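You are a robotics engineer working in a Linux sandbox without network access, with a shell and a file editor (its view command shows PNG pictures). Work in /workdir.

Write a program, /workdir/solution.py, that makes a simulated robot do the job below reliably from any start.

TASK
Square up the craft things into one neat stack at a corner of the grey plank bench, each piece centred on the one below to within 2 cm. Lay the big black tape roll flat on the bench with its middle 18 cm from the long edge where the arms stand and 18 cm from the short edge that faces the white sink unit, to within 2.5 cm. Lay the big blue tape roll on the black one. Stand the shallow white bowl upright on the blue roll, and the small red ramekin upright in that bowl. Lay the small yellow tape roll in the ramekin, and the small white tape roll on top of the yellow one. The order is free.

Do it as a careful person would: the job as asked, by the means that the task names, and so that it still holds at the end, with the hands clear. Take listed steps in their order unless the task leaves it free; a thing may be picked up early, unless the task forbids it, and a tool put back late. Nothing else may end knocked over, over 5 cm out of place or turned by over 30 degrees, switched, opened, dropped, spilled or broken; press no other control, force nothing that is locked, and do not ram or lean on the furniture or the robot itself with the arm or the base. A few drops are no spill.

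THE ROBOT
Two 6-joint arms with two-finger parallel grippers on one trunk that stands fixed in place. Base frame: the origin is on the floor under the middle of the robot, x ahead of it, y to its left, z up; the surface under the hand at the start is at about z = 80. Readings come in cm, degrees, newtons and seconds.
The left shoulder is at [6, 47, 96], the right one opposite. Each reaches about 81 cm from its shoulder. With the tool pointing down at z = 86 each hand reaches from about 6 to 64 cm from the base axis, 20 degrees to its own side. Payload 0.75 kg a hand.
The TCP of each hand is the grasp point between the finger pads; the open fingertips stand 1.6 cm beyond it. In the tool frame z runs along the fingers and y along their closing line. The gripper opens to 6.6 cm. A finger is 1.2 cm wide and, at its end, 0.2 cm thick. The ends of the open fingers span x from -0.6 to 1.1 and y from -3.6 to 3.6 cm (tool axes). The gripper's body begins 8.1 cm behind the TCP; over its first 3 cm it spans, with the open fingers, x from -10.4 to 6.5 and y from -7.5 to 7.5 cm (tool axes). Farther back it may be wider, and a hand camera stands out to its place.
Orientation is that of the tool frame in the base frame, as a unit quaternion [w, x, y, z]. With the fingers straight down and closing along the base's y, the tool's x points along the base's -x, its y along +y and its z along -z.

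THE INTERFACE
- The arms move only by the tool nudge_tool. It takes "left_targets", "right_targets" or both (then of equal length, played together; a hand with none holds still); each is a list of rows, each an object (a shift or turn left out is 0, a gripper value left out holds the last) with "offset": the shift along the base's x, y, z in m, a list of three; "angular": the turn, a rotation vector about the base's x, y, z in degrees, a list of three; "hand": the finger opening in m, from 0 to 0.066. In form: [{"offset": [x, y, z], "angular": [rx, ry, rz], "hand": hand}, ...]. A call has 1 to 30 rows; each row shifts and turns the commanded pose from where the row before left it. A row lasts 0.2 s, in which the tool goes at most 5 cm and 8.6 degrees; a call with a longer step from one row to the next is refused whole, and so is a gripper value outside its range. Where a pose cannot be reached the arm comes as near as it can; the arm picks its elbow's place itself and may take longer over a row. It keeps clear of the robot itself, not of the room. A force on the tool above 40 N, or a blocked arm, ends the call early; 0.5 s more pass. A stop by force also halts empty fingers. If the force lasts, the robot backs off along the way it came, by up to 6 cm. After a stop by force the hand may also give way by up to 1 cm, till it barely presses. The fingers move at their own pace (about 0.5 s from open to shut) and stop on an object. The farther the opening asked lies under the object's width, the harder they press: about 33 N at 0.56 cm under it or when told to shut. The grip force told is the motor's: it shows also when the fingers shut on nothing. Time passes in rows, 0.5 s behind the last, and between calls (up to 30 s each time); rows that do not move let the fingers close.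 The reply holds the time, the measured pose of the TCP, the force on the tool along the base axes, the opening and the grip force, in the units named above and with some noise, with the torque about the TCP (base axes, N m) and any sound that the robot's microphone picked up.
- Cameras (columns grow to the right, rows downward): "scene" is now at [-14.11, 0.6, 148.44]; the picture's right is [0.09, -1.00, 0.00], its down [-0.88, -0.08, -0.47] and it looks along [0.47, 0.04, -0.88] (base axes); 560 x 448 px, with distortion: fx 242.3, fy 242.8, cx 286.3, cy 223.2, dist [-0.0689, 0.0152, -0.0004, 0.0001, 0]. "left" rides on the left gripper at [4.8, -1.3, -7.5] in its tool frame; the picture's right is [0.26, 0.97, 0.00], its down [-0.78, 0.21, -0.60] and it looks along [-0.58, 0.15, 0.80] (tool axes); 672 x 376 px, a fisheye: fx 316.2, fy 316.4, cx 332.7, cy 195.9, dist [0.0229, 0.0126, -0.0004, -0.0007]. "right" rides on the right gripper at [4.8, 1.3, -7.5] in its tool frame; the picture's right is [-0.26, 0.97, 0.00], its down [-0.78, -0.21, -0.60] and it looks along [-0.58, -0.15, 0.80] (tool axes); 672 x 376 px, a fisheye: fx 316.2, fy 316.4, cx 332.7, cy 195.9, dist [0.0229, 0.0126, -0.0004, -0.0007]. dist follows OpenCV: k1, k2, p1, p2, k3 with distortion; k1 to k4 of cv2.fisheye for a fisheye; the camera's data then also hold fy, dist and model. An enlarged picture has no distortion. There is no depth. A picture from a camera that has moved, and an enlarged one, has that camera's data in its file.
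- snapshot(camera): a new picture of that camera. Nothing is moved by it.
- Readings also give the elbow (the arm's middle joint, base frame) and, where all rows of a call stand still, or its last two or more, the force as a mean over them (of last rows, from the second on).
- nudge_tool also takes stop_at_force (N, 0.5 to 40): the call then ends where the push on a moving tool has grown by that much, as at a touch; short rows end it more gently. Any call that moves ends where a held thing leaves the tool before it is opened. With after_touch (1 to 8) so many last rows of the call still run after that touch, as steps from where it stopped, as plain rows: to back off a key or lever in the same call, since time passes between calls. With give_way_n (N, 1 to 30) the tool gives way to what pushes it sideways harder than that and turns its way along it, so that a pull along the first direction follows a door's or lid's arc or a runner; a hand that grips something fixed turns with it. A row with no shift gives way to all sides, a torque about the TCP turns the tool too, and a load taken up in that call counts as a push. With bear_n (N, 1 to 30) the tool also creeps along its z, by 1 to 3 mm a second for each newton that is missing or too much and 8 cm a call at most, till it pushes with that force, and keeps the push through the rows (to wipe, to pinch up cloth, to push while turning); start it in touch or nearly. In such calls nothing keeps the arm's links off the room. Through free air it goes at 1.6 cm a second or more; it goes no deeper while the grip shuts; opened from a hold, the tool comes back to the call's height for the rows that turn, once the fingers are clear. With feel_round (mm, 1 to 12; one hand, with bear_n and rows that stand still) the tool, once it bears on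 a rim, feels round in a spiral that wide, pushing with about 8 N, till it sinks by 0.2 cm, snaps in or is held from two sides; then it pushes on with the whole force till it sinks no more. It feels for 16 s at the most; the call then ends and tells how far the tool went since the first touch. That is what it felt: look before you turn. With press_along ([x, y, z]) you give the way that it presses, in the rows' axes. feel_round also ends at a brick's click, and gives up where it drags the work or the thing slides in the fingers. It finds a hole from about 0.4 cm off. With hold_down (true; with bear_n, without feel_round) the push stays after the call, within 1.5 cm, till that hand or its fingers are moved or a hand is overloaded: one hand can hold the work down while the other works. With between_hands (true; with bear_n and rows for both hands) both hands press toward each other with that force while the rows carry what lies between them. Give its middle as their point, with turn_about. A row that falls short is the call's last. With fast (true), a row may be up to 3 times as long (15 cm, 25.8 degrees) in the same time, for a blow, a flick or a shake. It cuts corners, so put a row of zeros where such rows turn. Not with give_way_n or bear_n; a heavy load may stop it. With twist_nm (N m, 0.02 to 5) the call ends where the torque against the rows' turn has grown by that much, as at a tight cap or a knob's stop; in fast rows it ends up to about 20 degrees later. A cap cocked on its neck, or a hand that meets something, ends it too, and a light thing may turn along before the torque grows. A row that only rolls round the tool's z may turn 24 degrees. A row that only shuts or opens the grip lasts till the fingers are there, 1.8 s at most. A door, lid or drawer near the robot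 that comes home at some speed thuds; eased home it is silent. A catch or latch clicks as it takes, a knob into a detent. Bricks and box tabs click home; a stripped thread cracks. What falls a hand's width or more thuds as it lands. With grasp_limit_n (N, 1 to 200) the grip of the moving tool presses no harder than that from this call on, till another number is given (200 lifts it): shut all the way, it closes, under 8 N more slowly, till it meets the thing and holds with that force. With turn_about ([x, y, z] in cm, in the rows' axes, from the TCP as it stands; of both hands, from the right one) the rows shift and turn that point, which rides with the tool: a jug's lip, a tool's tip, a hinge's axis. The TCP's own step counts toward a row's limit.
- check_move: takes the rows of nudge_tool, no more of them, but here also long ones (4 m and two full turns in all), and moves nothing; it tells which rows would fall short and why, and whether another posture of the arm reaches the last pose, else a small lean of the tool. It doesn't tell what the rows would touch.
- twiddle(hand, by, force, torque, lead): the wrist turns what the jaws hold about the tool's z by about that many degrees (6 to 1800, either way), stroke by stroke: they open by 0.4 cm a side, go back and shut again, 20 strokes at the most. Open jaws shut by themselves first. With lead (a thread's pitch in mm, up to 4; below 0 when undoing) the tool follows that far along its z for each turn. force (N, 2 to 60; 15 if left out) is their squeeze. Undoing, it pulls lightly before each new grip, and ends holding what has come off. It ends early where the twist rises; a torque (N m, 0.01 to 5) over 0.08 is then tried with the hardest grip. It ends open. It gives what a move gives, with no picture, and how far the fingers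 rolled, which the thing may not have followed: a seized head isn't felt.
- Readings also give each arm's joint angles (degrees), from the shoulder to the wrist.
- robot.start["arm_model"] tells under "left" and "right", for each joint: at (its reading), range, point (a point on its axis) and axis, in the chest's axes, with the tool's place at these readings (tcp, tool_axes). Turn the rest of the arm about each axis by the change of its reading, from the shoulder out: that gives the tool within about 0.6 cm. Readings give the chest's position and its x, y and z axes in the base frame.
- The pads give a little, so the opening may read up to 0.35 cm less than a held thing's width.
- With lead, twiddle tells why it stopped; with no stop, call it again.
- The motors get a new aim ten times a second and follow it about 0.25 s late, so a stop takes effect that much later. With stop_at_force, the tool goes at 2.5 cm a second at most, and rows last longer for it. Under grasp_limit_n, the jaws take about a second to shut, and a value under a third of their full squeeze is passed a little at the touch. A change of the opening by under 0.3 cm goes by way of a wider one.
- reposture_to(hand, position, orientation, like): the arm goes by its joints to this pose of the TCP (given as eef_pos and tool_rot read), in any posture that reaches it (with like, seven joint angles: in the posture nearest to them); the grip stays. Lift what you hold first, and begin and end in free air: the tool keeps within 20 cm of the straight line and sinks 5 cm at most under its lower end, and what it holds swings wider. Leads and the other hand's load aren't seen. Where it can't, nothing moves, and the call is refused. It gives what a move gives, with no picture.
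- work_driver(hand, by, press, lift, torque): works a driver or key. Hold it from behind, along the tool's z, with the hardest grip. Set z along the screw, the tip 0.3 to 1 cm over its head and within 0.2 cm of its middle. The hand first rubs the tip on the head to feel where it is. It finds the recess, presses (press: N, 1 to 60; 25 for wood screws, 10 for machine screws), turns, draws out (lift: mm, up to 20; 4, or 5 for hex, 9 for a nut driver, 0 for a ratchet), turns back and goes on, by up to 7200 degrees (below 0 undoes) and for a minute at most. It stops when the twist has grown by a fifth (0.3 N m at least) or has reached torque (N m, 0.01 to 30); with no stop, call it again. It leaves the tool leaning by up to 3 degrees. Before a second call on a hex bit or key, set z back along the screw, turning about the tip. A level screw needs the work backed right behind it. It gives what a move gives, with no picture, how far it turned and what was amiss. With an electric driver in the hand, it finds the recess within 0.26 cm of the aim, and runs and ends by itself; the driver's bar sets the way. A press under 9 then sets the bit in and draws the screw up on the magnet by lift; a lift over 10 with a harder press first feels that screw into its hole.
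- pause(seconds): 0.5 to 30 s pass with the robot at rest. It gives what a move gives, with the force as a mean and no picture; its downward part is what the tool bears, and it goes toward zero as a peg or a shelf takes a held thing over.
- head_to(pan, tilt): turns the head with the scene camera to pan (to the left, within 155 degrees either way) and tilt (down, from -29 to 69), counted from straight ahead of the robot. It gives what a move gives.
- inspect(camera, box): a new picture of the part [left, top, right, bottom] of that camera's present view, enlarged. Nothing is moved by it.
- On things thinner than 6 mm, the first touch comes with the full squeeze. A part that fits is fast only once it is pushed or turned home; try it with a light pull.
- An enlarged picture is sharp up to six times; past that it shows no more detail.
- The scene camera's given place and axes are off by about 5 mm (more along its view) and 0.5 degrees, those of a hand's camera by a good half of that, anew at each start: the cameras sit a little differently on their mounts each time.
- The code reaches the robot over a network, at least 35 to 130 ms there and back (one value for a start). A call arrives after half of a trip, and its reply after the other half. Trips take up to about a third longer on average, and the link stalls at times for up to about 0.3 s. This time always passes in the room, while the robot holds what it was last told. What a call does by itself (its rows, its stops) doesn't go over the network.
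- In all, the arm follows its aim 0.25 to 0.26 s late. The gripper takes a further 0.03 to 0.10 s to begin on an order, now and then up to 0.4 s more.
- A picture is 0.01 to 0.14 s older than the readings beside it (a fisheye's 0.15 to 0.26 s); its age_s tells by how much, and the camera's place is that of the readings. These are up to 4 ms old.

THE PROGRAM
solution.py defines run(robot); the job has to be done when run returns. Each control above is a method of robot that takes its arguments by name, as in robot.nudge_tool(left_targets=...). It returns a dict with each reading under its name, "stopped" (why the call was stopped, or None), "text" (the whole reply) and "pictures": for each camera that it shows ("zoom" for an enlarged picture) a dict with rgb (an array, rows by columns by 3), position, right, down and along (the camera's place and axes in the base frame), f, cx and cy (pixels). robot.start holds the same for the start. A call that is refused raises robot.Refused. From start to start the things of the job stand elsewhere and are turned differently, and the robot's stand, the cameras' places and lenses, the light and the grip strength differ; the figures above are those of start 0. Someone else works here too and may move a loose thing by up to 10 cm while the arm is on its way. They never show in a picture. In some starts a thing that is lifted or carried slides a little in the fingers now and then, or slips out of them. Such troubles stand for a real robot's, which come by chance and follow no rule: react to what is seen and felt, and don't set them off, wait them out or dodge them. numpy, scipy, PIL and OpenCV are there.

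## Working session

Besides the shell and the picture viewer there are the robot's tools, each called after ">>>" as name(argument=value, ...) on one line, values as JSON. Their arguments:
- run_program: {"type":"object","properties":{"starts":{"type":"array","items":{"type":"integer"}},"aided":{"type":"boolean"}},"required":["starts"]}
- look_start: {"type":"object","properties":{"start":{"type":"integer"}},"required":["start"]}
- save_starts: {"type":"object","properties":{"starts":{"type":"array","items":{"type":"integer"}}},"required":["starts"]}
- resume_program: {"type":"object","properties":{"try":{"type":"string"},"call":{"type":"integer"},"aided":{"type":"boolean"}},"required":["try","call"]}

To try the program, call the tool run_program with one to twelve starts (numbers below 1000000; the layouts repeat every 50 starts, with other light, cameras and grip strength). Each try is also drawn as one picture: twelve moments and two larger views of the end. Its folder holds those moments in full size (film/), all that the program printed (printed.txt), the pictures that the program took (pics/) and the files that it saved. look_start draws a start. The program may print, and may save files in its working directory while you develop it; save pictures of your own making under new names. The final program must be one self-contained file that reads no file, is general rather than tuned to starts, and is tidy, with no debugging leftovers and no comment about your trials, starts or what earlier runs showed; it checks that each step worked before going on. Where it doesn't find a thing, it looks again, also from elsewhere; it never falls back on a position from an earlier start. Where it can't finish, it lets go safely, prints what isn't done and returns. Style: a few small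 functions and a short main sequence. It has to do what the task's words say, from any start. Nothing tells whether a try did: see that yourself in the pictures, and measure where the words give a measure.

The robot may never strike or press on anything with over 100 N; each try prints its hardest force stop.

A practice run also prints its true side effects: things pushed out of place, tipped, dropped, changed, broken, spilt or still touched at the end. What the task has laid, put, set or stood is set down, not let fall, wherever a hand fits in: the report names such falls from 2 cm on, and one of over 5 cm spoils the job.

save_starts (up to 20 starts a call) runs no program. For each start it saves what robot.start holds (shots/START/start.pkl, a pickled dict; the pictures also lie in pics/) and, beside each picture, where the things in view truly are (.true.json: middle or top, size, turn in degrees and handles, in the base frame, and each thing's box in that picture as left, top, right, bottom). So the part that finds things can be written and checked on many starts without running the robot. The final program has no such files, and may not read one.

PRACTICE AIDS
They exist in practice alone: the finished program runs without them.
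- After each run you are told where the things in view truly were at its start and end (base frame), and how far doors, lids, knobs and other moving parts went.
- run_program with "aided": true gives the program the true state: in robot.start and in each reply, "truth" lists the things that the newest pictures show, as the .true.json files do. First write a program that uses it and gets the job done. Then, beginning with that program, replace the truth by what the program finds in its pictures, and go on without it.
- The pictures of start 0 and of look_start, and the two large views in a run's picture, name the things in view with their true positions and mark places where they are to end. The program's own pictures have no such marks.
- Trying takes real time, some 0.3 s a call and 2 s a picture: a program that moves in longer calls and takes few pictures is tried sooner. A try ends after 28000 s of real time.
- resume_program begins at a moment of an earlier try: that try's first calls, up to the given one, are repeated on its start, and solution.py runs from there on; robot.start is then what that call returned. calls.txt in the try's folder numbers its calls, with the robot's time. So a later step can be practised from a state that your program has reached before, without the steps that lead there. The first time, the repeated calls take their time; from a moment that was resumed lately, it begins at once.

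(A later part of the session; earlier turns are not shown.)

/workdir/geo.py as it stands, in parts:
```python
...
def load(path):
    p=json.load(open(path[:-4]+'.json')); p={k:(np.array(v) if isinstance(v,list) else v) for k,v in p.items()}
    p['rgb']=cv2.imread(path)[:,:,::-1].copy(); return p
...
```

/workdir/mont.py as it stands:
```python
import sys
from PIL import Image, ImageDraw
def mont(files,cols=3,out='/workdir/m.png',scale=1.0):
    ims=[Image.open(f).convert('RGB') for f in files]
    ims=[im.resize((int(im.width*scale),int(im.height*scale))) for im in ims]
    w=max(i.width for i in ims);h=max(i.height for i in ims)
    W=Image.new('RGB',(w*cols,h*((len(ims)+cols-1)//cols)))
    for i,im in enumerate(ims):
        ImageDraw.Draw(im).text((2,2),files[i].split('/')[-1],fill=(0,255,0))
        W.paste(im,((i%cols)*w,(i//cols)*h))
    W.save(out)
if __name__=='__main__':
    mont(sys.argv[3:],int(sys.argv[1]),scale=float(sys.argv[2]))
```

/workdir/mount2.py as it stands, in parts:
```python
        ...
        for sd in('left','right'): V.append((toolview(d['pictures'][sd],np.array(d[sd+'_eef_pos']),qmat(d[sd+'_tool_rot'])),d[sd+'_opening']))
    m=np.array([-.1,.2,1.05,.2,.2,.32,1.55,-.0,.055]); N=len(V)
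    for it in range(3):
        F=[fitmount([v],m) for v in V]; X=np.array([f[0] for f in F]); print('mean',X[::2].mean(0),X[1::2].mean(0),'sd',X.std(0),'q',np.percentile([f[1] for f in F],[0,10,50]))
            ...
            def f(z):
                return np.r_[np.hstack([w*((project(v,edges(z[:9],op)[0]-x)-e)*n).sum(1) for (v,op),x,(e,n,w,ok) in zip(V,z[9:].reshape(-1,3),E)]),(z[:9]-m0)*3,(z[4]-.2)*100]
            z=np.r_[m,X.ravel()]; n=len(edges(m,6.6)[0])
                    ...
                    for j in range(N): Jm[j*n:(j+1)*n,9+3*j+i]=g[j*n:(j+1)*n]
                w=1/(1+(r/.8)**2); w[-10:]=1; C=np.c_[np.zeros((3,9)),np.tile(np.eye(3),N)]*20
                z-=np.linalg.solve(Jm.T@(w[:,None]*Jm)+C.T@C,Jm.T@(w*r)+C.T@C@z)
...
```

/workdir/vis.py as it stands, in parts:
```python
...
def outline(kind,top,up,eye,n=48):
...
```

View /workdir/start0/pics/000_scene.png

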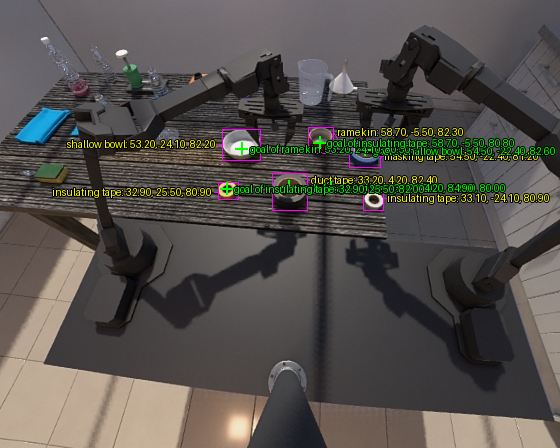

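```bash
cd /workdir; ls runs; ls runs/007_start0/pics | head -60; cat shots/0/pics/000_scene.true.json; cat mount.py
```

```text
002_start1
005_start0
006_start0
007_start0
007_start3
007_start6
008_start0
009_start0
009_start3
009_start57
000_left.json
000_left.png
000_right.json
000_right.png
000_scene.json
000_scene.png
004_left.json
004_left.png
011_left.json
011_left.png
018_left.json
018_left.png
022_left.json
022_left.png
024_left.json
024_left.png
030_left.json
030_left.png
036_left.json
036_left.png
041_left.json
041_left.png
043_left.json
043_left.png
045_left.json
045_left.png
048_left.json
048_left.png
050_left.json
050_left.png
053_left.json
053_left.png
055_left.json
055_left.png
057_left.json
057_left.png
060_left.json
060_left.png
062_left.json
062_left.png
065_left.json
065_left.png
069_right.json
069_right.png
071_right.json
071_right.png
073_right.json
073_right.png
076_right.json
076_right.png
078_right.json
078_right.png
080_right.json
080_right.png
083_right.json
083_right.png
085_right.json
085_right.png
088_right.json
088_right.png
{"time_s": 0.0, "things": [{"name": "duct tape", "centre": [33.2, 4.2, 82.4], "size": [11.5, 11.5, 4.8], "yaw": 131.0, "tilt": 0, "foot_top_z": [80.0, 84.8], "box": [272, 173, 307, 210]}, {"name": "bench top", "top": [62.5, 52.0, 80.0], "size": [156.0, 80.5], "yaw": -90.0}, {"name": "masking tape", "centre": [54.5, -22.4, 81.2], "size": [11.2, 11.2, 2.5], "yaw": -2.0, "tilt": 0, "foot_top_z": [80.0, 82.5], "box": [349, 140, 380, 167]}, {"name": "shallow bowl", "centre": [53.2, 24.1, 82.2], "size": [14.0, 13.8, 4.3], "yaw": -1.0, "tilt": 0, "foot_top_z": [80.0, 84.3], "box": [222, 129, 260, 160]}, {"name": "ramekin", "centre": [58.7, -5.5, 82.3], "size": [9.0, 8.8, 4.6], "yaw": -38.0, "tilt": 0, "foot_top_z": [80.0, 84.6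], "box": [308, 127, 333, 153]}, {"name": "dish", "top": [53.2, 24.1, 80.5], "size": [7.9, 7.9], "yaw": -1.0}, {"name": "insulating tape", "centre": [32.9, 25.5, 80.9], "size": [6.2, 6.2, 1.9], "yaw": 161.0, "tilt": 0, "foot_top_z": [80.0, 81.9], "box": [218, 182, 238, 199]}, {"name": "ramekin", "top": [58.7, -5.5, 80.8], "size": [5.8, 5.8], "yaw": -38.0}, {"name": "insulating tape", "centre": [33.1, -24.1, 80.9], "size": [6.2, 6.2, 1.9], "yaw": -68.0, "tilt": 0, "foot_top_z": [80.0, 81.9], "box": [363, 191, 383, 210]}]}import pickle
from vis import *
from scipy.optimize import least_squares
from PIL import Image
np.set_printoptions(suppress=True,linewidth=200,precision=3)
def toolview(p,tcp,R):
    q=dict(p); q['position']=(p['position']-tcp)@R
    for k in('right','down','along'): q[k]=p[k]@R
    return prep(q)
M0=np.array([-.15,.22,1.05,.22,.2,.3,1.55])
def edges(m,op):
    xa,sa,xb,sb,t0,st,zt=m
    d=np.linspace(.15,4.6,20); P=[];O=[];T=[]
    for sg in(1,-1):
        P.append(np.c_[xa-sa*d,sg*op/2+0*d,zt-d]); O.append(np.tile([-1,-sg*.5,.2],(20,1))); T.append(np.tile([-sa,0,-1],(20,1)))
        P.append(np.c_[xb+sb*d,sg*(op/2+t0+st*d),zt-d]); O.append(np.tile([.7,sg*.7,.3],(20,1))); T.append(np.tile([sb,sg*st,-1],(20,1)))
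        x=np.linspace(xa+.15,xb-.15,6)
        P.append(np.c_[x,sg*op/2+0*x,zt+0*x]); O.append(np.tile([0,-sg*.5,1],(6,1))); T.append(np.tile([1,0,0],(6,1)))
    return np.vstack(P),np.vstack(O),np.vstack(T)
def grid(r,n): a=np.linspace(-r,r,n); return np.stack(np.meshgrid(a,a,a),-1).reshape(-1,3)
def fitmount(views,m):
    best=np.zeros(3)
    for r,n,gap in((.8,17,.06),(.12,9,.03)):
        C=best+grid(r,n); s=0
        for v,op in views:
            P,O,T=edges(m,op); X=P-C[:,None]
            a,b,c=[sample(v['log'],project(v,X+k*gap*O)).mean(-1) for k in(-2.5,-1,1)]
            ok=sample(v['free'],project(v,X+gap*O))>.99
            s=s+((np.tanh(5*np.maximum(c-b,.5*(b-c)))-np.tanh(5*abs(a-b)))*ok).sum(1)
        best=C[s.argmax()]
    return best,s.max()/len(views)/len(P)
def draw(v,op,m,x):
    im=(255*(v['rgb']/255)**.6).astype(np.uint8)
    for u in project(v,edges(m,op)[0]-x): cv2.circle(im,tuple(np.round(u).astype(int).tolist()),1,(0,255,0),-1)
    return im
if __name__=='__main__':
    V=[]
    for s in range(50):
        d=pickle.load(open(f'shots/{s}/start.pkl','rb'))
        for sd in('left','right'): V.append((toolview(d['pictures'][sd],np.array(d[sd+'_eef_pos']),qmat(d[sd+'_tool_rot'])),d[sd+'_opening']))
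    m=M0
    for it in range(2):
        F=[fitmount([v],m) for v in V]; X=np.array([f[0] for f in F]); print('mean',X[::2].mean(0),X[1::2].mean(0),'sd',X.std(0),'q',np.percentile([f[1] for f in F],[0,10,50]))
        E=[]
        for (v,op),x in zip(V,X):
            P,O,T=edges(m,op); E.append(find_edges(v,P-x,O,T,np.tile(DARK,(len(P),1)),3))
        def f(z):
            return np.r_[np.hstack([w*((project(v,edges(z[:7],op)[0]-x)-e)*n).sum(1) for (v,op),x,(e,n,w,ok) in zip(V,z[7:].reshape(-1,3),E)]),z[7:].reshape(-1,3).mean(0)*100]
        import scipy.sparse as sp
        n=len(edges(m,6.6)[0]); Js=sp.vstack([sp.hstack([np.ones((n*100,7)),sp.kron(sp.eye(100),np.ones((n,3)))]),np.ones((3,307))])
        r=least_squares(f,np.r_[m,X.ravel()],loss='soft_l1',f_scale=.5,max_nfev=8); m=r.x[:7]; print(m,np.median(abs(r.fun[r.fun!=0])))
    print(X[:12],r.x[7:].reshape(-1,3)[:12])
    ims=[draw(*V[i],m,r.x[7:].reshape(-1,3)[i]) for i in range(6)]
    Image.fromarray(np.vstack([np.hstack(ims[i:i+2]) for i in(0,2,4)])).save('m.png')
```

```bash
cd /workdir; python3 mont.py 3 0.8 runs/007_start0/pics/0{04,11,18,22,24,30,36,41,43,45,69,71}_*.png; ls runs/006_start0/pics runs/005_start0/pics runs/002_start1/pics | grep png
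```

```text
000_left.png
000_right.png
000_scene.png
000_left.png
000_right.png
000_scene.png
005_scene.png
006_zoom.png
007_zoom.png
008_zoom.png
009_zoom.png
010_zoom.png
011_zoom.png
012_zoom.png
000_left.png
000_right.png
000_scene.png
004_scene.png
005_zoom.png
006_left.png
008_zoom.png
009_left.png
011_zoom.png
015_zoom.png
016_left.png
019_zoom.png
059_zoom.png
```

View /workdir/m.png

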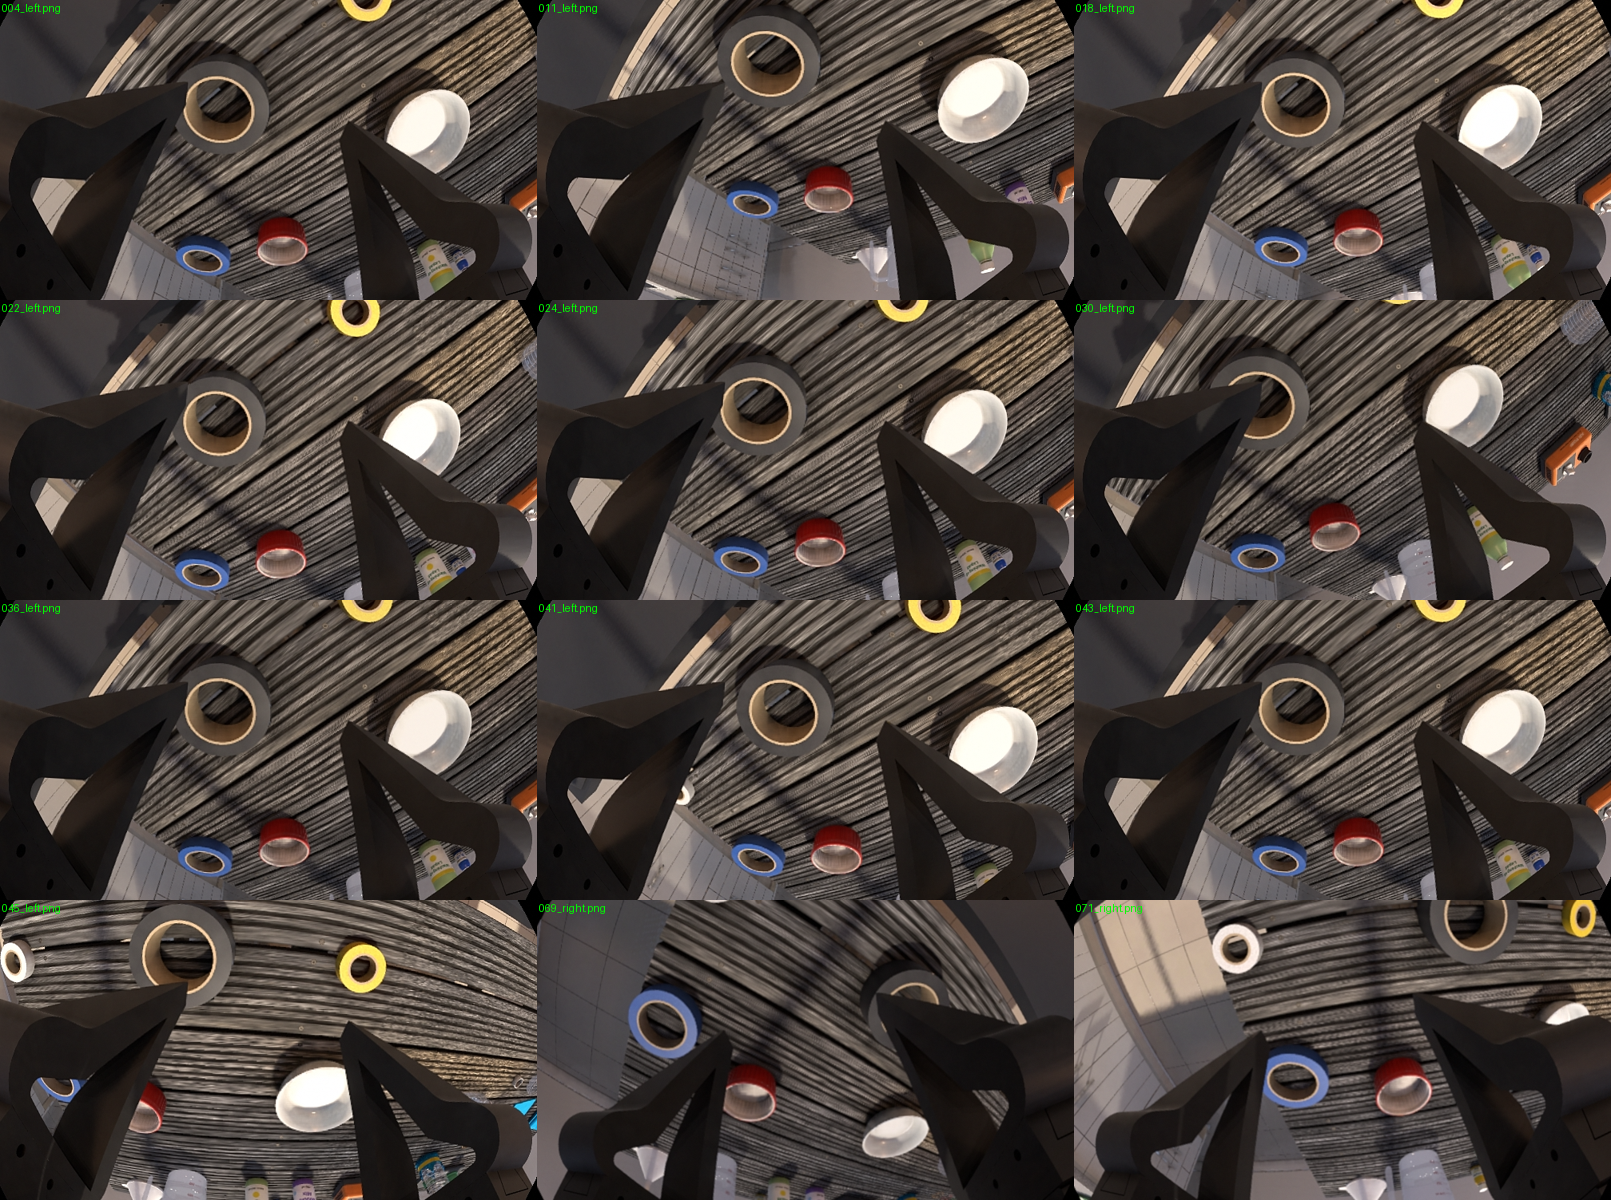

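```bash
cd /workdir; sed -i 's/(z\[:9\]-m0)\*3,(z\[4\]-.2)\*100\]/(z[:9]-m0)*3,(z[4]-.2)*3000,z[7]*3000]/; s/w\[-10:\]=1/w[-11:]=1/; s/np.tile(np.eye(3),N)\]\*20/np.tile(np.eye(3),N)]*200/; s/m=np.array(\[-.1,.2,1.05,.2,.2,.32,1.55,-.0,.055\])/m=np.array([-.1,.27,1.05,.2,.2,.34,1.55,-.0,.07])/; s/for it in range(3)/for it in range(2)/' mount2.py; time python3 mount2.py
```

```text
mean [0.072 0.027 0.05 ] [ 0.036 -0.014  0.197] sd [0.243 0.203 0.301] q [0.271 0.352 0.403]
[-0.096  0.355  0.902  0.201  0.2    0.422  1.613 -0.     0.097] 0.29122866206236153
[-0.092  0.36   0.894  0.198  0.2    0.44   1.619 -0.     0.098] 0.26494278138040406
mean [-0.008  0.008  0.107] [-0.058  0.012  0.285] sd [0.263 0.202 0.3  ] q [0.379 0.48  0.583]
[-0.094  0.359  0.894  0.198  0.2    0.442  1.62  -0.     0.098] 0.31553239176440934
[-0.096  0.36   0.891  0.196  0.2    0.447  1.625 -0.     0.099] 0.301593812150835
grid-lsq [-0.034  0.011  0.203] [0.018 0.018 0.063] [0.089 0.085 0.381] [0.27  0.203 0.324]
real	1m5.694s
user	0m53.166s
sys	0m15.273s
```

View /workdir/m.png

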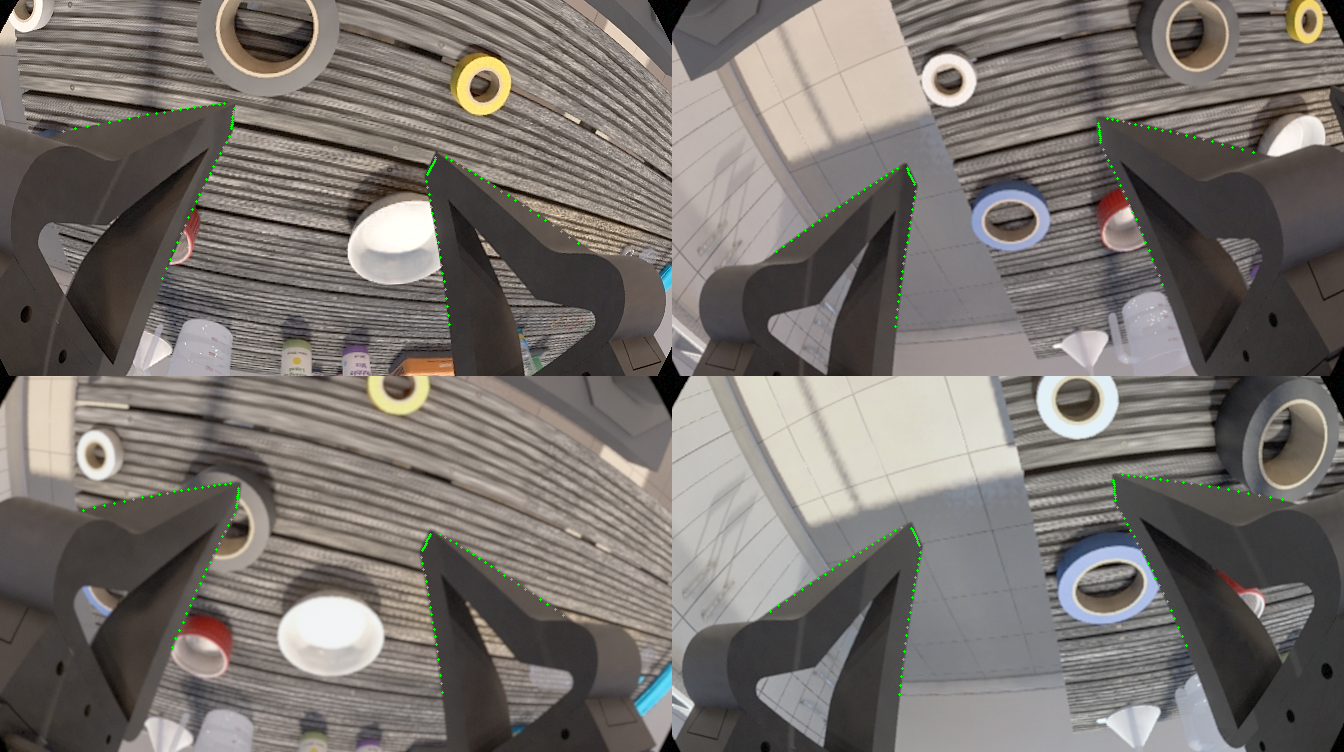

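```bash
cd /workdir; mkdir -p src; cat > src/a_core.py <<'EOF'
"""Stack the tape rolls, the bowl and the ramekin at the corner of the plank bench.

Lengths are in cm, in the base frame. Every piece is round, so its pose is the
middle of its top ring and its axis; both are found by fitting the piece's
circular edges to a picture.
"""
from collections import namedtuple

import cv2
import numpy as np
from scipy.optimize import least_squares
from scipy.spatial.transform import Rotation as Rot

UP = np.array([0.0, 0.0, 1.0])
BENCH_Z = 80.0
LIGHT, DARK = (.33, .34, .33), (-.33, -.34, -.33)

# A circular edge: its radius, its depth under the top, the colour inside minus
# the colour outside, and which half shows (1 near, -1 far, 0 all round).
EDGES = {
    'black': [(4.07, 0, (1.2, .3, -.9), 0), (3.78, 0, DARK, 0), (5.72, 0, LIGHT, 1)],
    'blue': [(4.07, 0, (1, 0, -1), 0), (3.8, 0, DARK, 0), (5.6, 0, (-.4, .2, .9), 0), (5.6, 2.5, (-1, 0, 1), 1)],
    'bowl': [(6.95, .05, LIGHT, 0)],
    'ramekin': [(4.2, 0, (-.5, .7, .5), 0), (4.42, .25, (1.5, -1, -.5), -1)],
    'yellow': [(3.1, 0, (.5, .5, 0), 0), (2.02, 0, (0, -1.5, .8), 0), (1.7, 0, DARK, 0), (3.1, 1.9, (.5, .5, -1), 1)],
    'white': [(3.1, 0, LIGHT, 0), (2.02, 0, (.3, -.3, -1), 0), (1.7, 0, DARK, 0)],
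}
HEIGHT={'black':4.8,'blue':2.5,'bowl':4.3,'ramekin':4.6,'yellow':1.9,'white':1.9}
Pose = namedtuple('Pose', 'top up')
Outline = namedtuple('Outline', 'points out along step')


def unit(v):
    return v / (np.linalg.norm(v, axis=-1, keepdims=True) + 1e-12)


def turn(rotvec):
    """Rotation matrices from rotation vectors in degrees."""
    return Rot.from_rotvec(rotvec, degrees=True).as_matrix()


def rotvec(matrix):
    return Rot.from_matrix(matrix).as_rotvec(degrees=True)


def sample(image, pixels):
    flat = pixels.reshape(-1, 2).astype(np.float32)
    padded = np.vstack([flat, np.zeros((-len(flat) % 1024, 2), np.float32)]).reshape(-1, 1024, 2)
    values = cv2.remap(image, padded, None, cv2.INTER_LINEAR).reshape(-1, *image.shape[2:])
    return values[:len(flat)].reshape(*pixels.shape[:-1], *image.shape[2:])


class View:
    """A picture with its camera, and a mask of the part that nothing known hides."""

    def __init__(self, picture, shift=0.0):
        self.cam = picture
        self.eye = np.array(picture['position']) + shift
        self.axes = np.array([picture[k] for k in ('right', 'down', 'along')])
        self.image = cv2.GaussianBlur(np.float32(picture['rgb']), (0, 0), 0.7)
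        self.log = np.log(self.image + 12)
        self.free = np.ones(self.image.shape[:2], np.float32)

    def project(self, points):
        local = (points - self.eye) @ self.axes.T
        radius = np.hypot(local[..., 0], local[..., 1]) + 1e-9
        if self.cam.get('model') == 'fisheye':
            ideal = np.arctan2(radius, local[..., 2])
        else:
            ideal = radius / np.maximum(local[..., 2], 1e-3)
        k1, k2 = self.cam.get('dist', (0, 0))[:2]
        scale = ideal * (1 + ideal ** 2 * (k1 + k2 * ideal ** 2)) / radius
        focal = self.cam['f'], self.cam.get('fy', self.cam['f'])
        return local[..., :2] * scale[..., None] * focal + (self.cam['cx'], self.cam['cy'])

    def shows(self, pixels):
        return sample(self.free, pixels) > .99

    def hide(self, corners):
        """Mask a solid, given as cross-sections of four corners each."""
        share = np.linspace(0, 1, 7)[:, None, None]
        for near, far in zip(corners, corners[1:]):
            slices = self.project(near + share * (far - near)).clip(-3000, 3000).astype(np.int32)
            for pair in zip(slices, slices[1:]):
                cv2.fillConvexPoly(self.free, cv2.convexHull(np.vstack(pair)), 0)

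    def contrast(self, points, outline, gap):
        """How well each set of outline points lies on the colour steps that it should."""
        inner, outer = self.project(points - gap * outline.out), self.project(points + gap * outline.out)
        step = ((sample(self.log, inner) - sample(self.log, outer)) * outline.step).sum(-1)
        return (np.tanh(4 * step) * self.shows(outer)).sum(-1)

    def edges(self, points, outline, reach):
        """For each outline point the best edge within reach (px): place, normal, weight, visibility."""
        pixels = self.project(points)
        normal = unit(self.project(points + .02 * outline.along) - pixels)[:, ::-1] * (1, -1)
        normal *= np.sign((normal * (self.project(points + .02 * outline.out) - pixels)).sum(1))[:, None]
        offsets = np.arange(-reach - 1, reach + 1.01, .5)
        line = pixels[:, None] + offsets[:, None] * normal[:, None]
        profile, seen = sample(self.image, line), self.shows(line).all(1)
        step = ((profile[:, :-4] - profile[:, 4:]) * outline.step[:, None]).sum(-1)
        step /= profile.mean((1, 2))[:, None] + 12
        peak = step.argmax(1)
        inside = (peak > 0) & (peak < step.shape[1] - 1)
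        a, b, c = (step[np.arange(len(step)), peak.clip(1, step.shape[1] - 2) + k] for k in (-1, 0, 1))
        offset = offsets[peak + 2] + .25 * inside * (a - c) / np.minimum(a - 2 * b + c, -1e-6)
        return pixels + offset[:, None] * normal, normal, np.clip(b / .12, 0, 1) * inside * seen, seen


def piece_outline(name, pose, eye, count=48):
    """The edges of a piece that show from eye, relative to the middle of its top."""
    angle = np.arange(count)[:, None] * 2 * np.pi / count
    first = unit(np.cross((.1, 1, .2), pose.up))
    out = np.cos(angle) * first + np.sin(angle) * np.cross(pose.up, first)
    rows = []
    for radius, depth, step, half in EDGES[name]:
        points = radius * out - depth * pose.up
        facing = (unit(eye - pose.top - points) * out).sum(1)
        ring = np.stack([points, out, np.cross(pose.up, out), np.tile(step, (count, 1))])
        rows.append(ring[:, half * facing > .08] if half else ring)
    return Outline(*np.hstack(rows))


def finger_outline(opening):
    """The edges of both fingers that the hand's camera sees, in the tool frame."""
    back, across = np.linspace(.15, 4.6, 20)[:, None], np.linspace(.1, .7, 10)[:, None]
    rows = []
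    for start, along, out, run in (((-.1, 0, 1.62), (-.36, .1, -1), (-1, -.5, .2), back),
                                   ((.89, .2, 1.62), (.2, .447, -1), (.7, .7, .3), back),
                                   ((0, 0, 1.62), (1, 0, 0), (0, -.5, 1), across)):
        line = np.stack(np.broadcast_arrays(np.add(start, (0, opening / 2, 0)) + run * along, out, along))
        rows += [line, line * (1, -1, 1)]
    points, out, along = np.hstack(rows)
    return Outline(points, out, along, np.tile(DARK, (len(points), 1)))


def fit(view, outline, origin, spread, tilt, gaps=(.35, .25, .17, .12)):
    """Shift and tilt an outline onto a picture: a random search, then least squares.

    Returns the new origin, the rotation, and the shares of the outline that match and that show.
    """
    def placed(x, points):
        return origin + x[..., None, :3] + points @ turn(x[..., 3:] @ np.eye(2, 3)).swapaxes(-1, -2)

    def misses(x):
        return ((view.project(placed(x, outline.points)) - found) * normal).sum(1)

    rng = np.random.default_rng(0)
    scale, x = np.r_[spread, tilt, tilt], np.zeros(5)
    sparse = Outline(*(field[::2] for field in outline))
    for gap, width, count in zip(gaps, (1, .35, .12, .05), (4000, 1500, 600, 300)):
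        trials = np.vstack([x, x + rng.uniform(-1, 1, (count, 5)) * scale * width ** np.array([1, 1, .7, .5, .5])])
        x = trials[view.contrast(placed(trials, sparse.points), sparse, gap).argmax()]
    for reach in (4, 3, 2):
        found, normal, weight, seen = view.edges(placed(x, outline.points), outline, reach)
        x = least_squares(lambda x: np.r_[weight * misses(x), x / scale], x, loss='cauchy', f_scale=.6, max_nfev=12).x
    return origin + x[:3], turn(x[3:] @ np.eye(2, 3)), (weight * (abs(misses(x)) < 1)).mean(), seen.mean()
EOF
cat > src/exp_arm.py <<'EOF'

import pickle
np.set_printoptions(suppress=True,linewidth=200,precision=2)
DOWN=np.diag([-1.,1,-1])
def attitude(yaw,tilt=0,lean=0): return turn([0,0,yaw])@turn([lean,0,0])@turn([0,-tilt,0])@DOWN
def finger_solid(opening,sg,m):
    return np.array([[(x,sg*(opening/2+y),z) for x,y in ((x0-m,-m),(x1+m,-m),(x1+m,t+m),(x0-m,t+m))] for z,x0,x1,t in ((1.62+m,-.1,.95,.2),(-3,-1.8,1.9,2.3),(-5.6,-2.5,3.2,3.0))])
LOG=[]
class Arm:
    def __init__(s,robot,side):
        s.robot,s.side=robot,side; s.shoulder=np.array([6,47. if side=='left' else -47,96]); s.slack=0.; s.read(robot.start); s.mount=np.zeros(3)
        v=View(robot.start['pictures'][side]); o=finger_outline(s.opening)
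        o=Outline(o.points@s.rot.T,o.out@s.rot.T,o.along@s.rot.T,o.step)
        c,_,q,seen=fit(v,o,s.pos,(.8,.8,.9),1e-3,(.1,.07,.05,.04)); s.mount=(s.pos-c)@s.rot; print(side,'mount',s.mount,q,seen)
    def read(s,r):
        s.r=r; s.pos=np.array(r[s.side+'_eef_pos']); s.rot=Rot.from_quat(np.roll(r[s.side+'_tool_rot'],-1)).as_matrix(); s.opening=r[s.side+'_opening']
    def pitch(s,pos,rot):
        w=pos-19.97*rot[:,2]-s.shoulder; d=np.linalg.norm(w)
        return np.degrees(np.arccos(w[2]/d)-np.arccos(np.clip((d*d+36.4)/(61.2*d),-1,1)))-11.3,unit(np.cross(UP,w))
    def move(s,pos,rot,opening=None,step=3.,**kw):
        d,rv=pos-s.pos,rotvec(rot@s.rot.T); n=int(max(1,np.ceil(np.linalg.norm(d)/step),np.ceil(np.linalg.norm(rv)/6)))
        rows=[]; before,_=s.pitch(s.pos,s.rot)
        for k in range(1,n+1):
            p=s.pos+d*k/n; a,ax=s.pitch(p,turn(rv*k/n)@s.rot); b=.75+.68*np.sin(np.radians(a)); ch=a-before; before=a
            extra=np.sign(ch)*b-s.slack if abs(ch)>.12 else 0; extra=np.clip(extra,-1.8,1.8)
            s.slack=np.clip(s.slack+ch+extra,-b,b)
            rows.append({'offset':list((d/n+np.radians(extra)*np.cross(ax,p-s.shoulder))/100),'angular':list(rv/n+extra*ax)})
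        if opening is not None: rows[0]['hand']=opening/100
        s.read(s.robot.nudge_tool(**{s.side+'_targets':rows+[{}]},**kw))
        if s.r['stopped']: print('STOP',s.r['stopped'])
    def settle(s,pos,rot,tol=.15,**kw):
        for k in range(4):
            s.move(pos,rot,**kw)
            if np.linalg.norm(pos-s.pos)<tol: break
    def grip(s,w,**kw):
        s.read(s.robot.nudge_tool(**{s.side+'_targets':[{'hand':w/100},{},{}]},**kw))
    def view(s,tag=''):
        r=s.robot.snapshot(camera=s.side); v=View(r['pictures'][s.side],s.rot@s.mount)
        for sg in(1,-1): v.hide(finger_solid(s.opening,sg,.15)@s.rot.T+s.pos)
        LOG.append(dict(tag=tag,side=s.side,pic=r['pictures'][s.side],r={k:x for k,x in s.r.items() if k!='pictures'},mount=s.mount,truth=r.get('truth')))
        return v
def locate(v,name,guess,spread,tilt):
    top,R,q,seen=fit(v,piece_outline(name,guess,v.eye),guess.top,spread,tilt)
    return Pose(top,R@guess.up),q,seen
NAMES={'duct tape':'black','masking tape':'blue','shallow bowl':'bowl','ramekin':'ramekin'}
def things(truth):
    out={}; sm=[]
    for t in truth:
        if 'centre' not in t: continue
        c=np.array([t['centre'][0],t['centre'][1],t['foot_top_z'][1]])
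        if t['name'] in NAMES: out[NAMES[t['name']]]=c
        elif t['name']=='insulating tape': sm.append(c)
    sm.sort(key=lambda c:c[1])
    if sm: out['white'],out['yellow']=sm[0],sm[-1]
    return out
def zoom(robot,scene,c,r=14):
    u=scene.project(c); h=r*scene.cam['f']/np.linalg.norm(c-scene.eye)*1.15
    rep=robot.inspect(camera='scene',box=[int(u[0]-h),int(u[1]-h*.8),int(u[0]+h),int(u[1]+h*.8)])
    LOG.append(dict(tag='zoom',pic=rep['pictures']['zoom'],truth=rep.get('truth')))
    return View(rep['pictures']['zoom']),rep.get('truth')
def near(truth,c):
    t=min([t for t in truth if 'centre' in t],key=lambda t:np.linalg.norm(np.array(t['centre'])-c)); return t['name'],t['centre'],'tilt',t['tilt'],t['foot_top_z']
EOF
cat > src/exp1.py <<'EOF'

def trial(robot,scene,arm,name,c,tilt,side,wall,depth,lean=0,pre=6.6,shut=0.):
    yaw=np.degrees(np.arctan2(*(c-arm.shoulder)[1::-1])); R=attitude(yaw,tilt,lean*side); ydir=turn([0,0,yaw])@[0,1,0]
    def tcp(c): return c+side*wall*ydir-depth*UP-R@[.42,0,1.62]
    arm.move(np.r_[arm.pos[:2],max(arm.pos[2],96)],arm.rot); arm.move(tcp(c)+12*UP,R,6.6); arm.settle(tcp(c)+(depth+3)*UP,R,.4)
    pose,q,seen=locate(arm.view('hover '+name),name,Pose(c,UP),(2,2,1.2),4)
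    print(name,'seen',pose.top-c,pose.up,'q %.2f %.2f'%(q,seen))
    c2=pose.top; arm.grip(pre); arm.settle(tcp(c2)+(depth+1)*UP,R,.25); arm.settle(tcp(c2),R)
    pose,q,seen=locate(arm.view('down '+name),name,Pose(c2,UP),(1,1,1),4)
    print('  down',pose.top-c2,pose.up,'q %.2f %.2f'%(q,seen),'err',arm.pos-tcp(c2))
    arm.grip(shut); p0=arm.pos.copy(); print('  grip',arm.opening,arm.r[arm.side+'_finger_force'])
    arm.move(p0+6*UP,R); print('  lifted',arm.opening,arm.pos-p0)
    pose,q,seen=locate(arm.view('held '+name),name,Pose(c2+arm.pos-p0,UP),(1,1,1),10)
    print('  held',pose.top-(c2+arm.pos-p0),pose.up,'q %.2f %.2f'%(q,seen))
    v,truth=zoom(robot,scene,c+6*UP); pose,q,seen=locate(v,name,Pose(c+6*UP,UP),(2,2,2),10)
    print('  zoom',pose.top,pose.up,'q %.2f'%q,near(truth,c+5*UP))
    arm.move(p0+[3,0,6],R);arm.move(p0+[0,0,6],R); v,truth=zoom(robot,scene,c+6*UP); print('  shaken',near(truth,c+5*UP))
    arm.settle(p0+UP,R,.3); arm.move(p0,R); arm.grip(pre); arm.move(p0+10*UP,R)
def run(robot):
    L,R=Arm(robot,'left'),Arm(robot,'right'); T=things(robot.start['truth'])
    L.move(np.array([25,45,112.]),DOWN); R.move(np.array([25,-45,112.]),DOWN); robot.head_to(pan=0,tilt=50)
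    scene=View(robot.snapshot(camera='scene')['pictures']['scene'])
    trial(robot,scene,R,'white',T['white'],0,-1,2.4,1.1,pre=3.)
    trial(robot,scene,R,'white',T['white'],0,-1,0,1.2,pre=0.,shut=4.)
    trial(robot,scene,R,'blue',T['blue'],25,-1,4.7,2.)
    trial(robot,scene,R,'ramekin',T['ramekin'],35,-1,4.2,2.3,pre=4.)
    trial(robot,scene,R,'black',T['black'],20,-1,4.75,3.)
    R.move(np.array([25,-45,112.]),DOWN)
    trial(robot,scene,L,'bowl',T['bowl'],0,1,5.9,2.3,lean=-22,pre=4.)
    pickle.dump(LOG,open('log.pkl','wb'))
EOF
cat src/a_core.py src/exp_arm.py src/exp1.py > solution.py; python3 -c "
from solution import *
print(attitude(0,0,-22)[:,2], attitude(0,30)[:,2])
import time
class R: pass
for s in range(6):
    R.start=pickle.load(open(f'shots/{s}/start.pkl','rb')); t=time.time(); Arm(R,'left');Arm(R,'right'); print(time.time()-t)
"
```

```text
[ 0.   -0.37 -0.93] [ 0.5   0.   -0.87]
left mount [-0.07  0.09  0.01] 0.700946372417208 1.0
right mount [ 0.17 -0.02  0.38] 0.6626342890831441 1.0
0.16562175750732422
left mount [ 0.25  0.02 -0.54] 0.7617160316765467 1.0
right mount [-0.2  -0.3  -0.03] 0.85356327350947 1.0
0.1405963897705078
left mount [-0.23  0.19  0.13] 0.7878729997114129 1.0
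right mount [ 0.06 -0.23  0.13] 0.6413688797230879 1.0
0.14083600044250488
left mount [ 0.06 -0.33 -0.42] 0.8 1.0
right mount [-0.19  0.04  0.15] 0.8781383270688314 1.0
0.1328587532043457
left mount [-0.05 -0.    0.35] 0.7588625182833095 1.0
right mount [ 0.33 -0.24 -0.21] 0.7857396940949147 1.0
0.13278985023498535
left mount [ 0.48 -0.34 -0.17] 0.8859653366186163 1.0
right mount [ 0.03 -0.12 -0.19] 0.94 1.0
0.14437603950500488
```

>>> run_program(starts=[0], aided=true)

```text
start 0: the program crashed; ended at 89 s after 80 calls; force stops 0; side effects: ramekin is still touched; picture: runs/010_start0/film.png
truly, at the start (base frame, cm): duct tape middle [33.2, 4.2, 82.4], turned 131.0 degrees; bench top top [62.5, 52.0, 80.0], turned -90.0 degrees; masking tape middle [54.5, -22.4, 81.2], turned -2.0 degrees; shallow bowl middle [53.2, 24.1, 82.2], turned -1.0 degrees; ramekin middle [58.7, -5.5, 82.3], turned -38.0 degrees; dish top [53.2, 24.1, 80.5], turned -1.0 degrees; insulating tape middle [32.9, 25.5, 80.9], turned 161.0 degrees; ramekin top [58.7, -5.5, 80.8], turned -38.0 degrees; insulating tape middle [33.1, -24.1, 80.9], turned -68.0 degrees
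truly, at the end (base frame, cm): duct tape middle [33.2, 4.2, 82.4], turned 131.0 degrees; bench top top [62.5, 52.0, 80.0], turned -90.0 degrees; masking tape middle [54.8, -23.2, 81.2], turned -3.0 degrees; shallow bowl middle [53.2, 24.1, 82.2], turned -1.0 degrees; ramekin middle [58.6, -6.3, 82.5], turned -30.0 degrees; dish top [53.2, 24.1, 80.5], turned -1.0 degrees; insulating tape middle [32.9, 25.5, 80.9], turned 161.0 degrees; ramekin top [58.6, -6.2, 81.0], turned -30.0 degrees; insulating tape middle [38.4, -23.7, 80.9], turned -65.0 degrees; measuring jug middle [87.0, -2.0, 87.2], turned -120.0 degrees; washing-up liquid bottle middle [87.0, 17.0, 88.1], turned -82.0 degrees; funnel middle [98.0, -16.0, 86.2], turned -90.0 degrees; lid middle [87.0, 17.0, 95.8], turned -82.0 degrees
2890831441 1.0
white seen [0.02 0.53 0.45] [-0.03 -0.02  1.  ] q 0.12 0.81
  down [-0.56 -0.3   0.82] [ 0.04 -0.02  1.  ] q 0.10 0.69 err [-0.02  0.09  0.03]
  grip 0.01 25.9
  lifted 0.01 [-0.21 -0.12  5.63]
  held [-1.01 -0.27 -0.38] [ 0.01 -0.07  1.  ] q 0.12 0.67
  zoom [ 38.27 -23.95  82.03] [0.01 0.   1.  ] q 0.98 ('insulating tape', [38.4, -23.7, 80.9], 'tilt', 0, [80.0, 81.9])
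  shaken ('insulating tape', [38.4, -23.7, 80.9], 'tilt', 0, [80.0, 81.9])
white seen [-0.05 -2.01  1.23] [-0.05 -0.01  1.  ] q 0.18 0.98
  down [ 1.14 -0.11  0.46] [-0.03 -0.01  1.  ] q 0.03 0.19 err [0.1 0.  0.1]
  grip 3.97 0.1
  lifted 3.97 [-0.36  0.    5.61]
  held [ 1.12 -0.16 -1.8 ] [-0.06 -0.03  1.  ] q 0.16 0.74
  zoom [ 38.26 -23.95  82.04] [0.01 0.   1.  ] q 0.93 ('insulating tape', [38.4, -23.7, 80.9], 'tilt', 0, [80.0, 81.9])
  shaken ('insulating tape', [38.4, -23.7, 80.9], 'tilt', 0, [80.0, 81.9])
blue seen [ 0.4  -0.04 -0.54] [-0.01  0.02  1.  ] q 0.56 0.56
  down [-0.05  0.11 -0.04] [-0.01  0.02  1.  ] q 0.47 0.62 err [ 0.05 -0.03  0.11]
  grip 1.8 32.7
  lifted 1.8 [-0.61  0.05  4.61]
  held [ 0.42 -0.67  0.13] [0.01 0.03 1.  ] q 0.25 0.38
  zoom [ 54.58 -23.38  86.85] [0.03 0.01 1.  ] q 0.74 ('masking tape', [54.4, -23.0, 85.9], 'tilt', 2, [84.5, 87.4])
  shaken ('masking tape', [55.5, -23.2, 87.5], 'tilt', 1, [86.1, 88.8])
ramekin seen [ 0.31  0.03 -0.15] [-0.02  0.    1.  ] q 0.44 0.73
  down [-0.07  0.11 -0.21] [-0.01  0.01  1.  ] q 0.28 0.51 err [ 0.01 -0.02  0.01]
  grip 0.57 32.9
Traceback (most recent call last):
  File "solution.py", line 245, in run
    trial(robot,scene,R,'ramekin',T['ramekin'],35,-1,4.2,2.3,pre=4.)
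    ~~~~~^^^^^^^^^^^^^^^^^^^^^^^^^^^^^^^^^^^^^^^^^^^^^^^^^^^^^^^^^^^
  File "solution.py", line 231, in trial
    arm.move(p0+6*UP,R); print('  lifted',arm.opening,arm.pos-p0)
    ~~~~~~~~^^^^^^^^^^^
  File "solution.py", line 186, in move
    s.read(s.robot.nudge_tool(**{s.side+'_targets':rows+[{}]},**kw))
           ~~~~~~~~~~~~~~~~~~^^^^^^^^^^^^^^^^^^^^^^^^^^^^^^^^^^^^^^
Refused: row 1 steps farther than a row can; nothing moved
```

```bash
cd /workdir; ls runs/010_start0/pics | grep png; python3 mont.py 4 0.7 $(ls runs/010_start0/pics/*.png | tail -n +5)
```

```text
000_left.png
000_right.png
000_scene.png
005_scene.png
011_right.png
018_right.png
021_right.png
022_zoom.png
026_zoom.png
036_right.png
042_right.png
045_right.png
046_zoom.png
050_zoom.png
061_right.png
065_right.png
069_right.png
070_zoom.png
073_zoom.png
086_right.png
093_right.png
```

View /workdir/m.png

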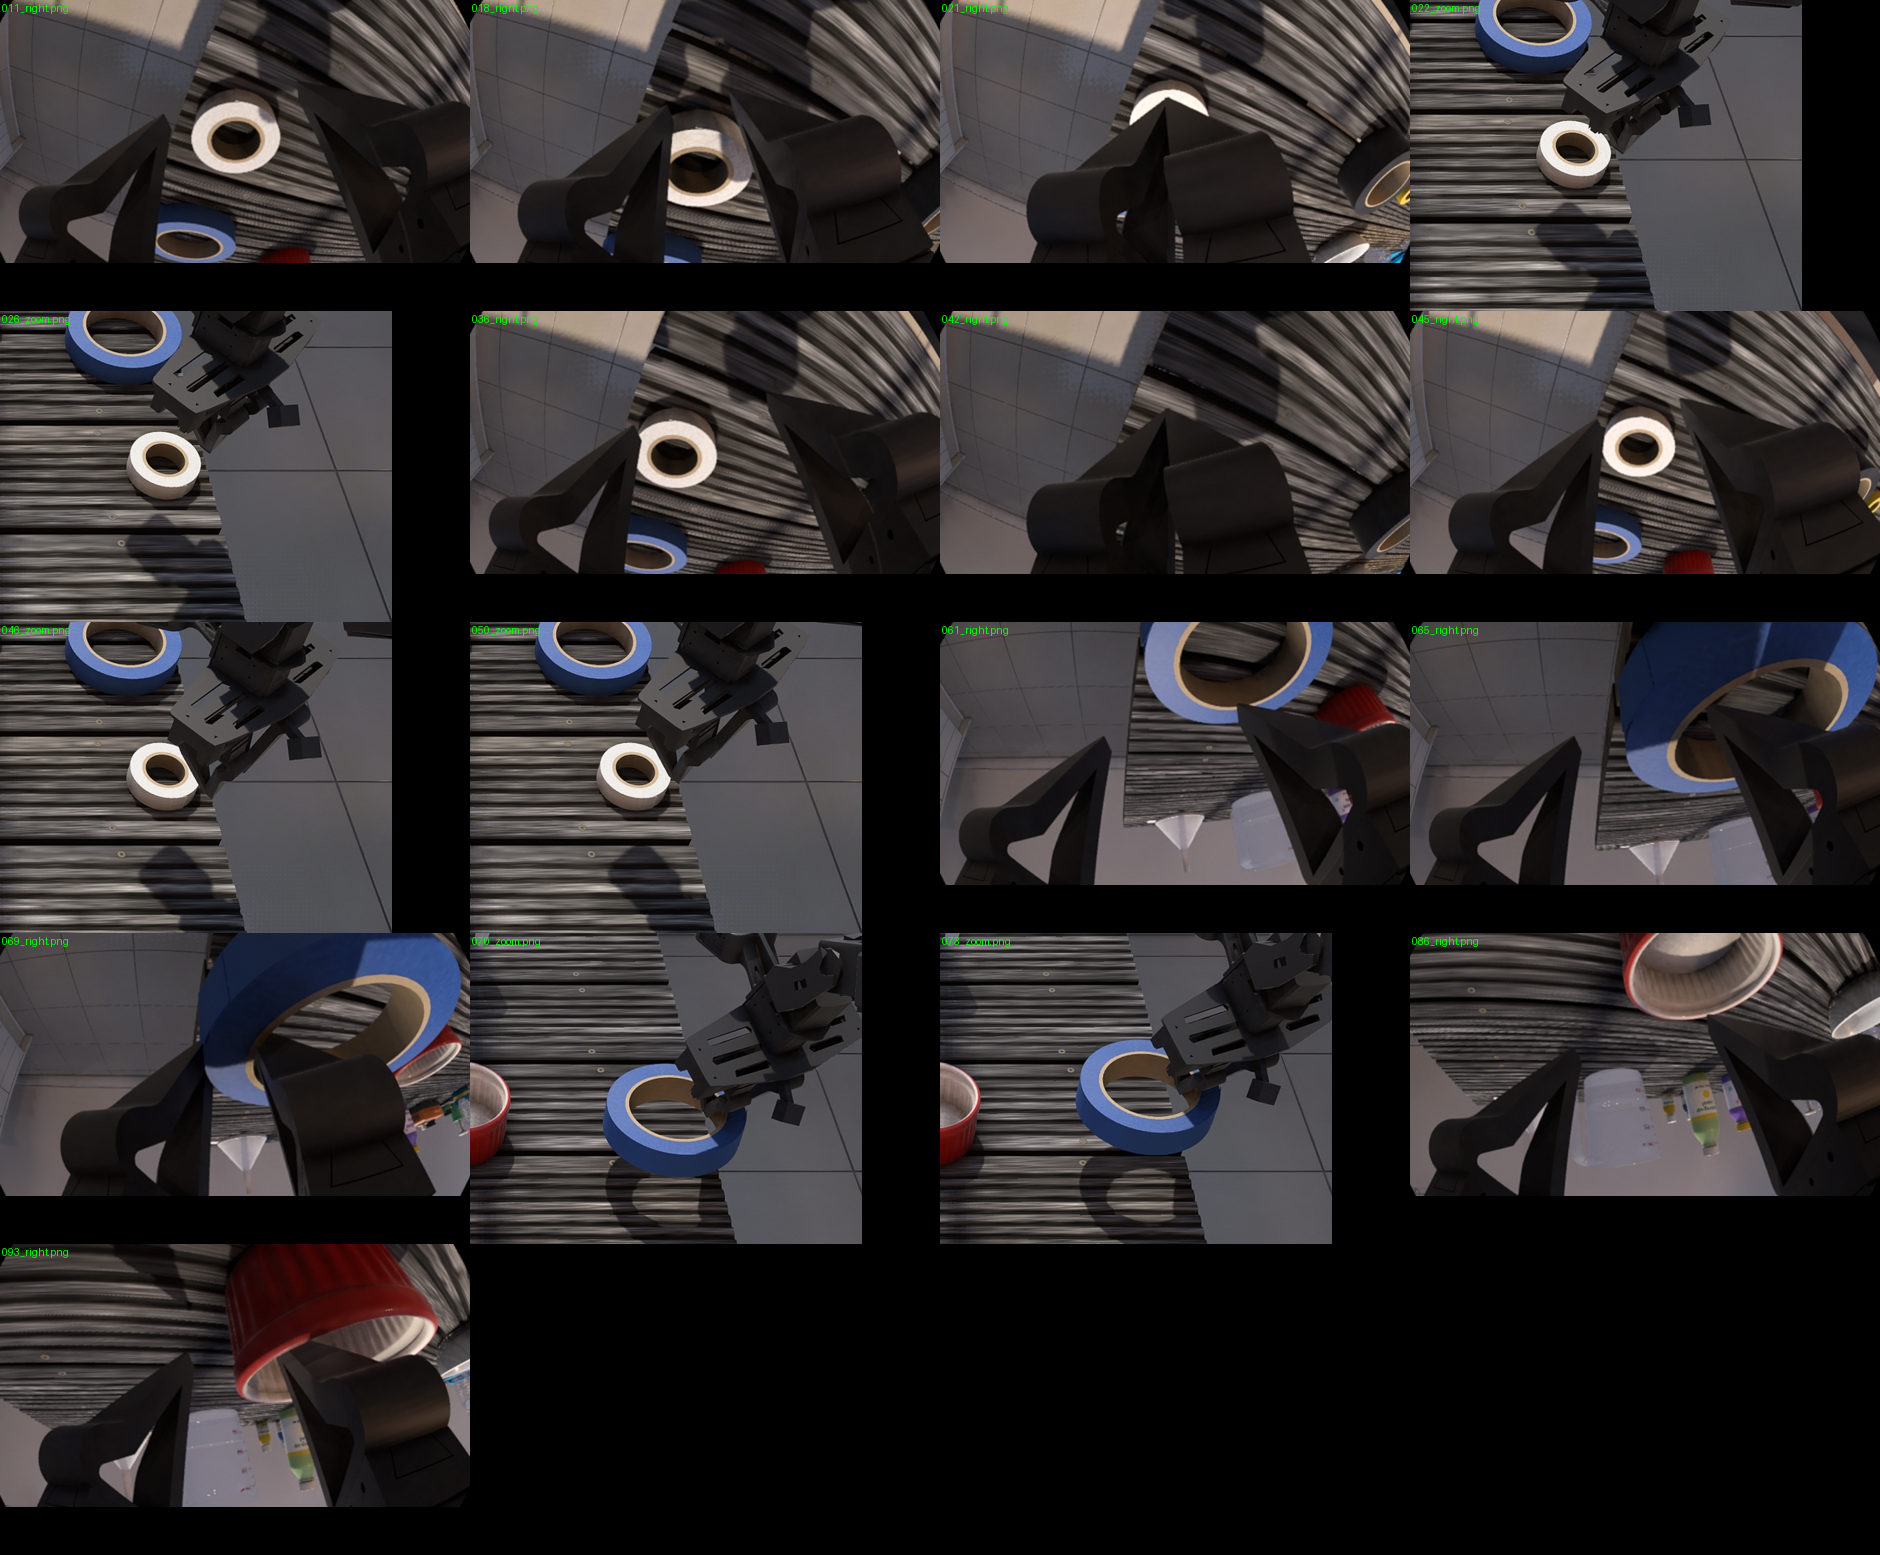

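```bash
cd /workdir; python3 - <<'EOF'
s=open('src/exp_arm.py').read()
s=s.replace("""            rows.append({'offset':list((d/n+np.radians(extra)*np.cross(ax,p-s.shoulder))/100),'angular':list(rv/n+extra*ax)})
""","""            if abs(extra)>.2: rows.append({'offset':list(np.radians(extra)*np.cross(ax,p-s.shoulder)/100),'angular':list(extra*ax)}); extra=0
            rows.append({'offset':list((d/n+np.radians(extra)*np.cross(ax,p-s.shoulder))/100),'angular':list(rv/n+extra*ax)})
""").replace("extra=np.clip(extra,-1.8,1.8)","extra=np.clip(extra,-2.6,2.6)")
open('src/exp_arm.py','w').write(s)
s=open('src/exp1.py').read()
s=s.replace("arm.move(tcp(c)+12*UP,R,6.6); arm.settle(tcp(c)+(depth+3)*UP,R,.4)","""arm.move(tcp(c)+12*UP,R,6.6); arm.settle(tcp(c)+depth*UP-4*R[:,2],R,.4)
    c=np.array(near(zoom(robot,scene,c)[1],c)[1]); c[2]=80+HEIGHT[name]; arm.settle(tcp(c)+depth*UP-4*R[:,2],R,.4)""")
s=s.replace("T['white'],0,-1,0,1.2","T['white']+[2,0,0],0,-1,0,1.2")
open('src/exp1.py','w').write(s)
EOF
cat src/a_core.py src/exp_arm.py src/exp1.py > solution.py
```

```text
(no output)
```

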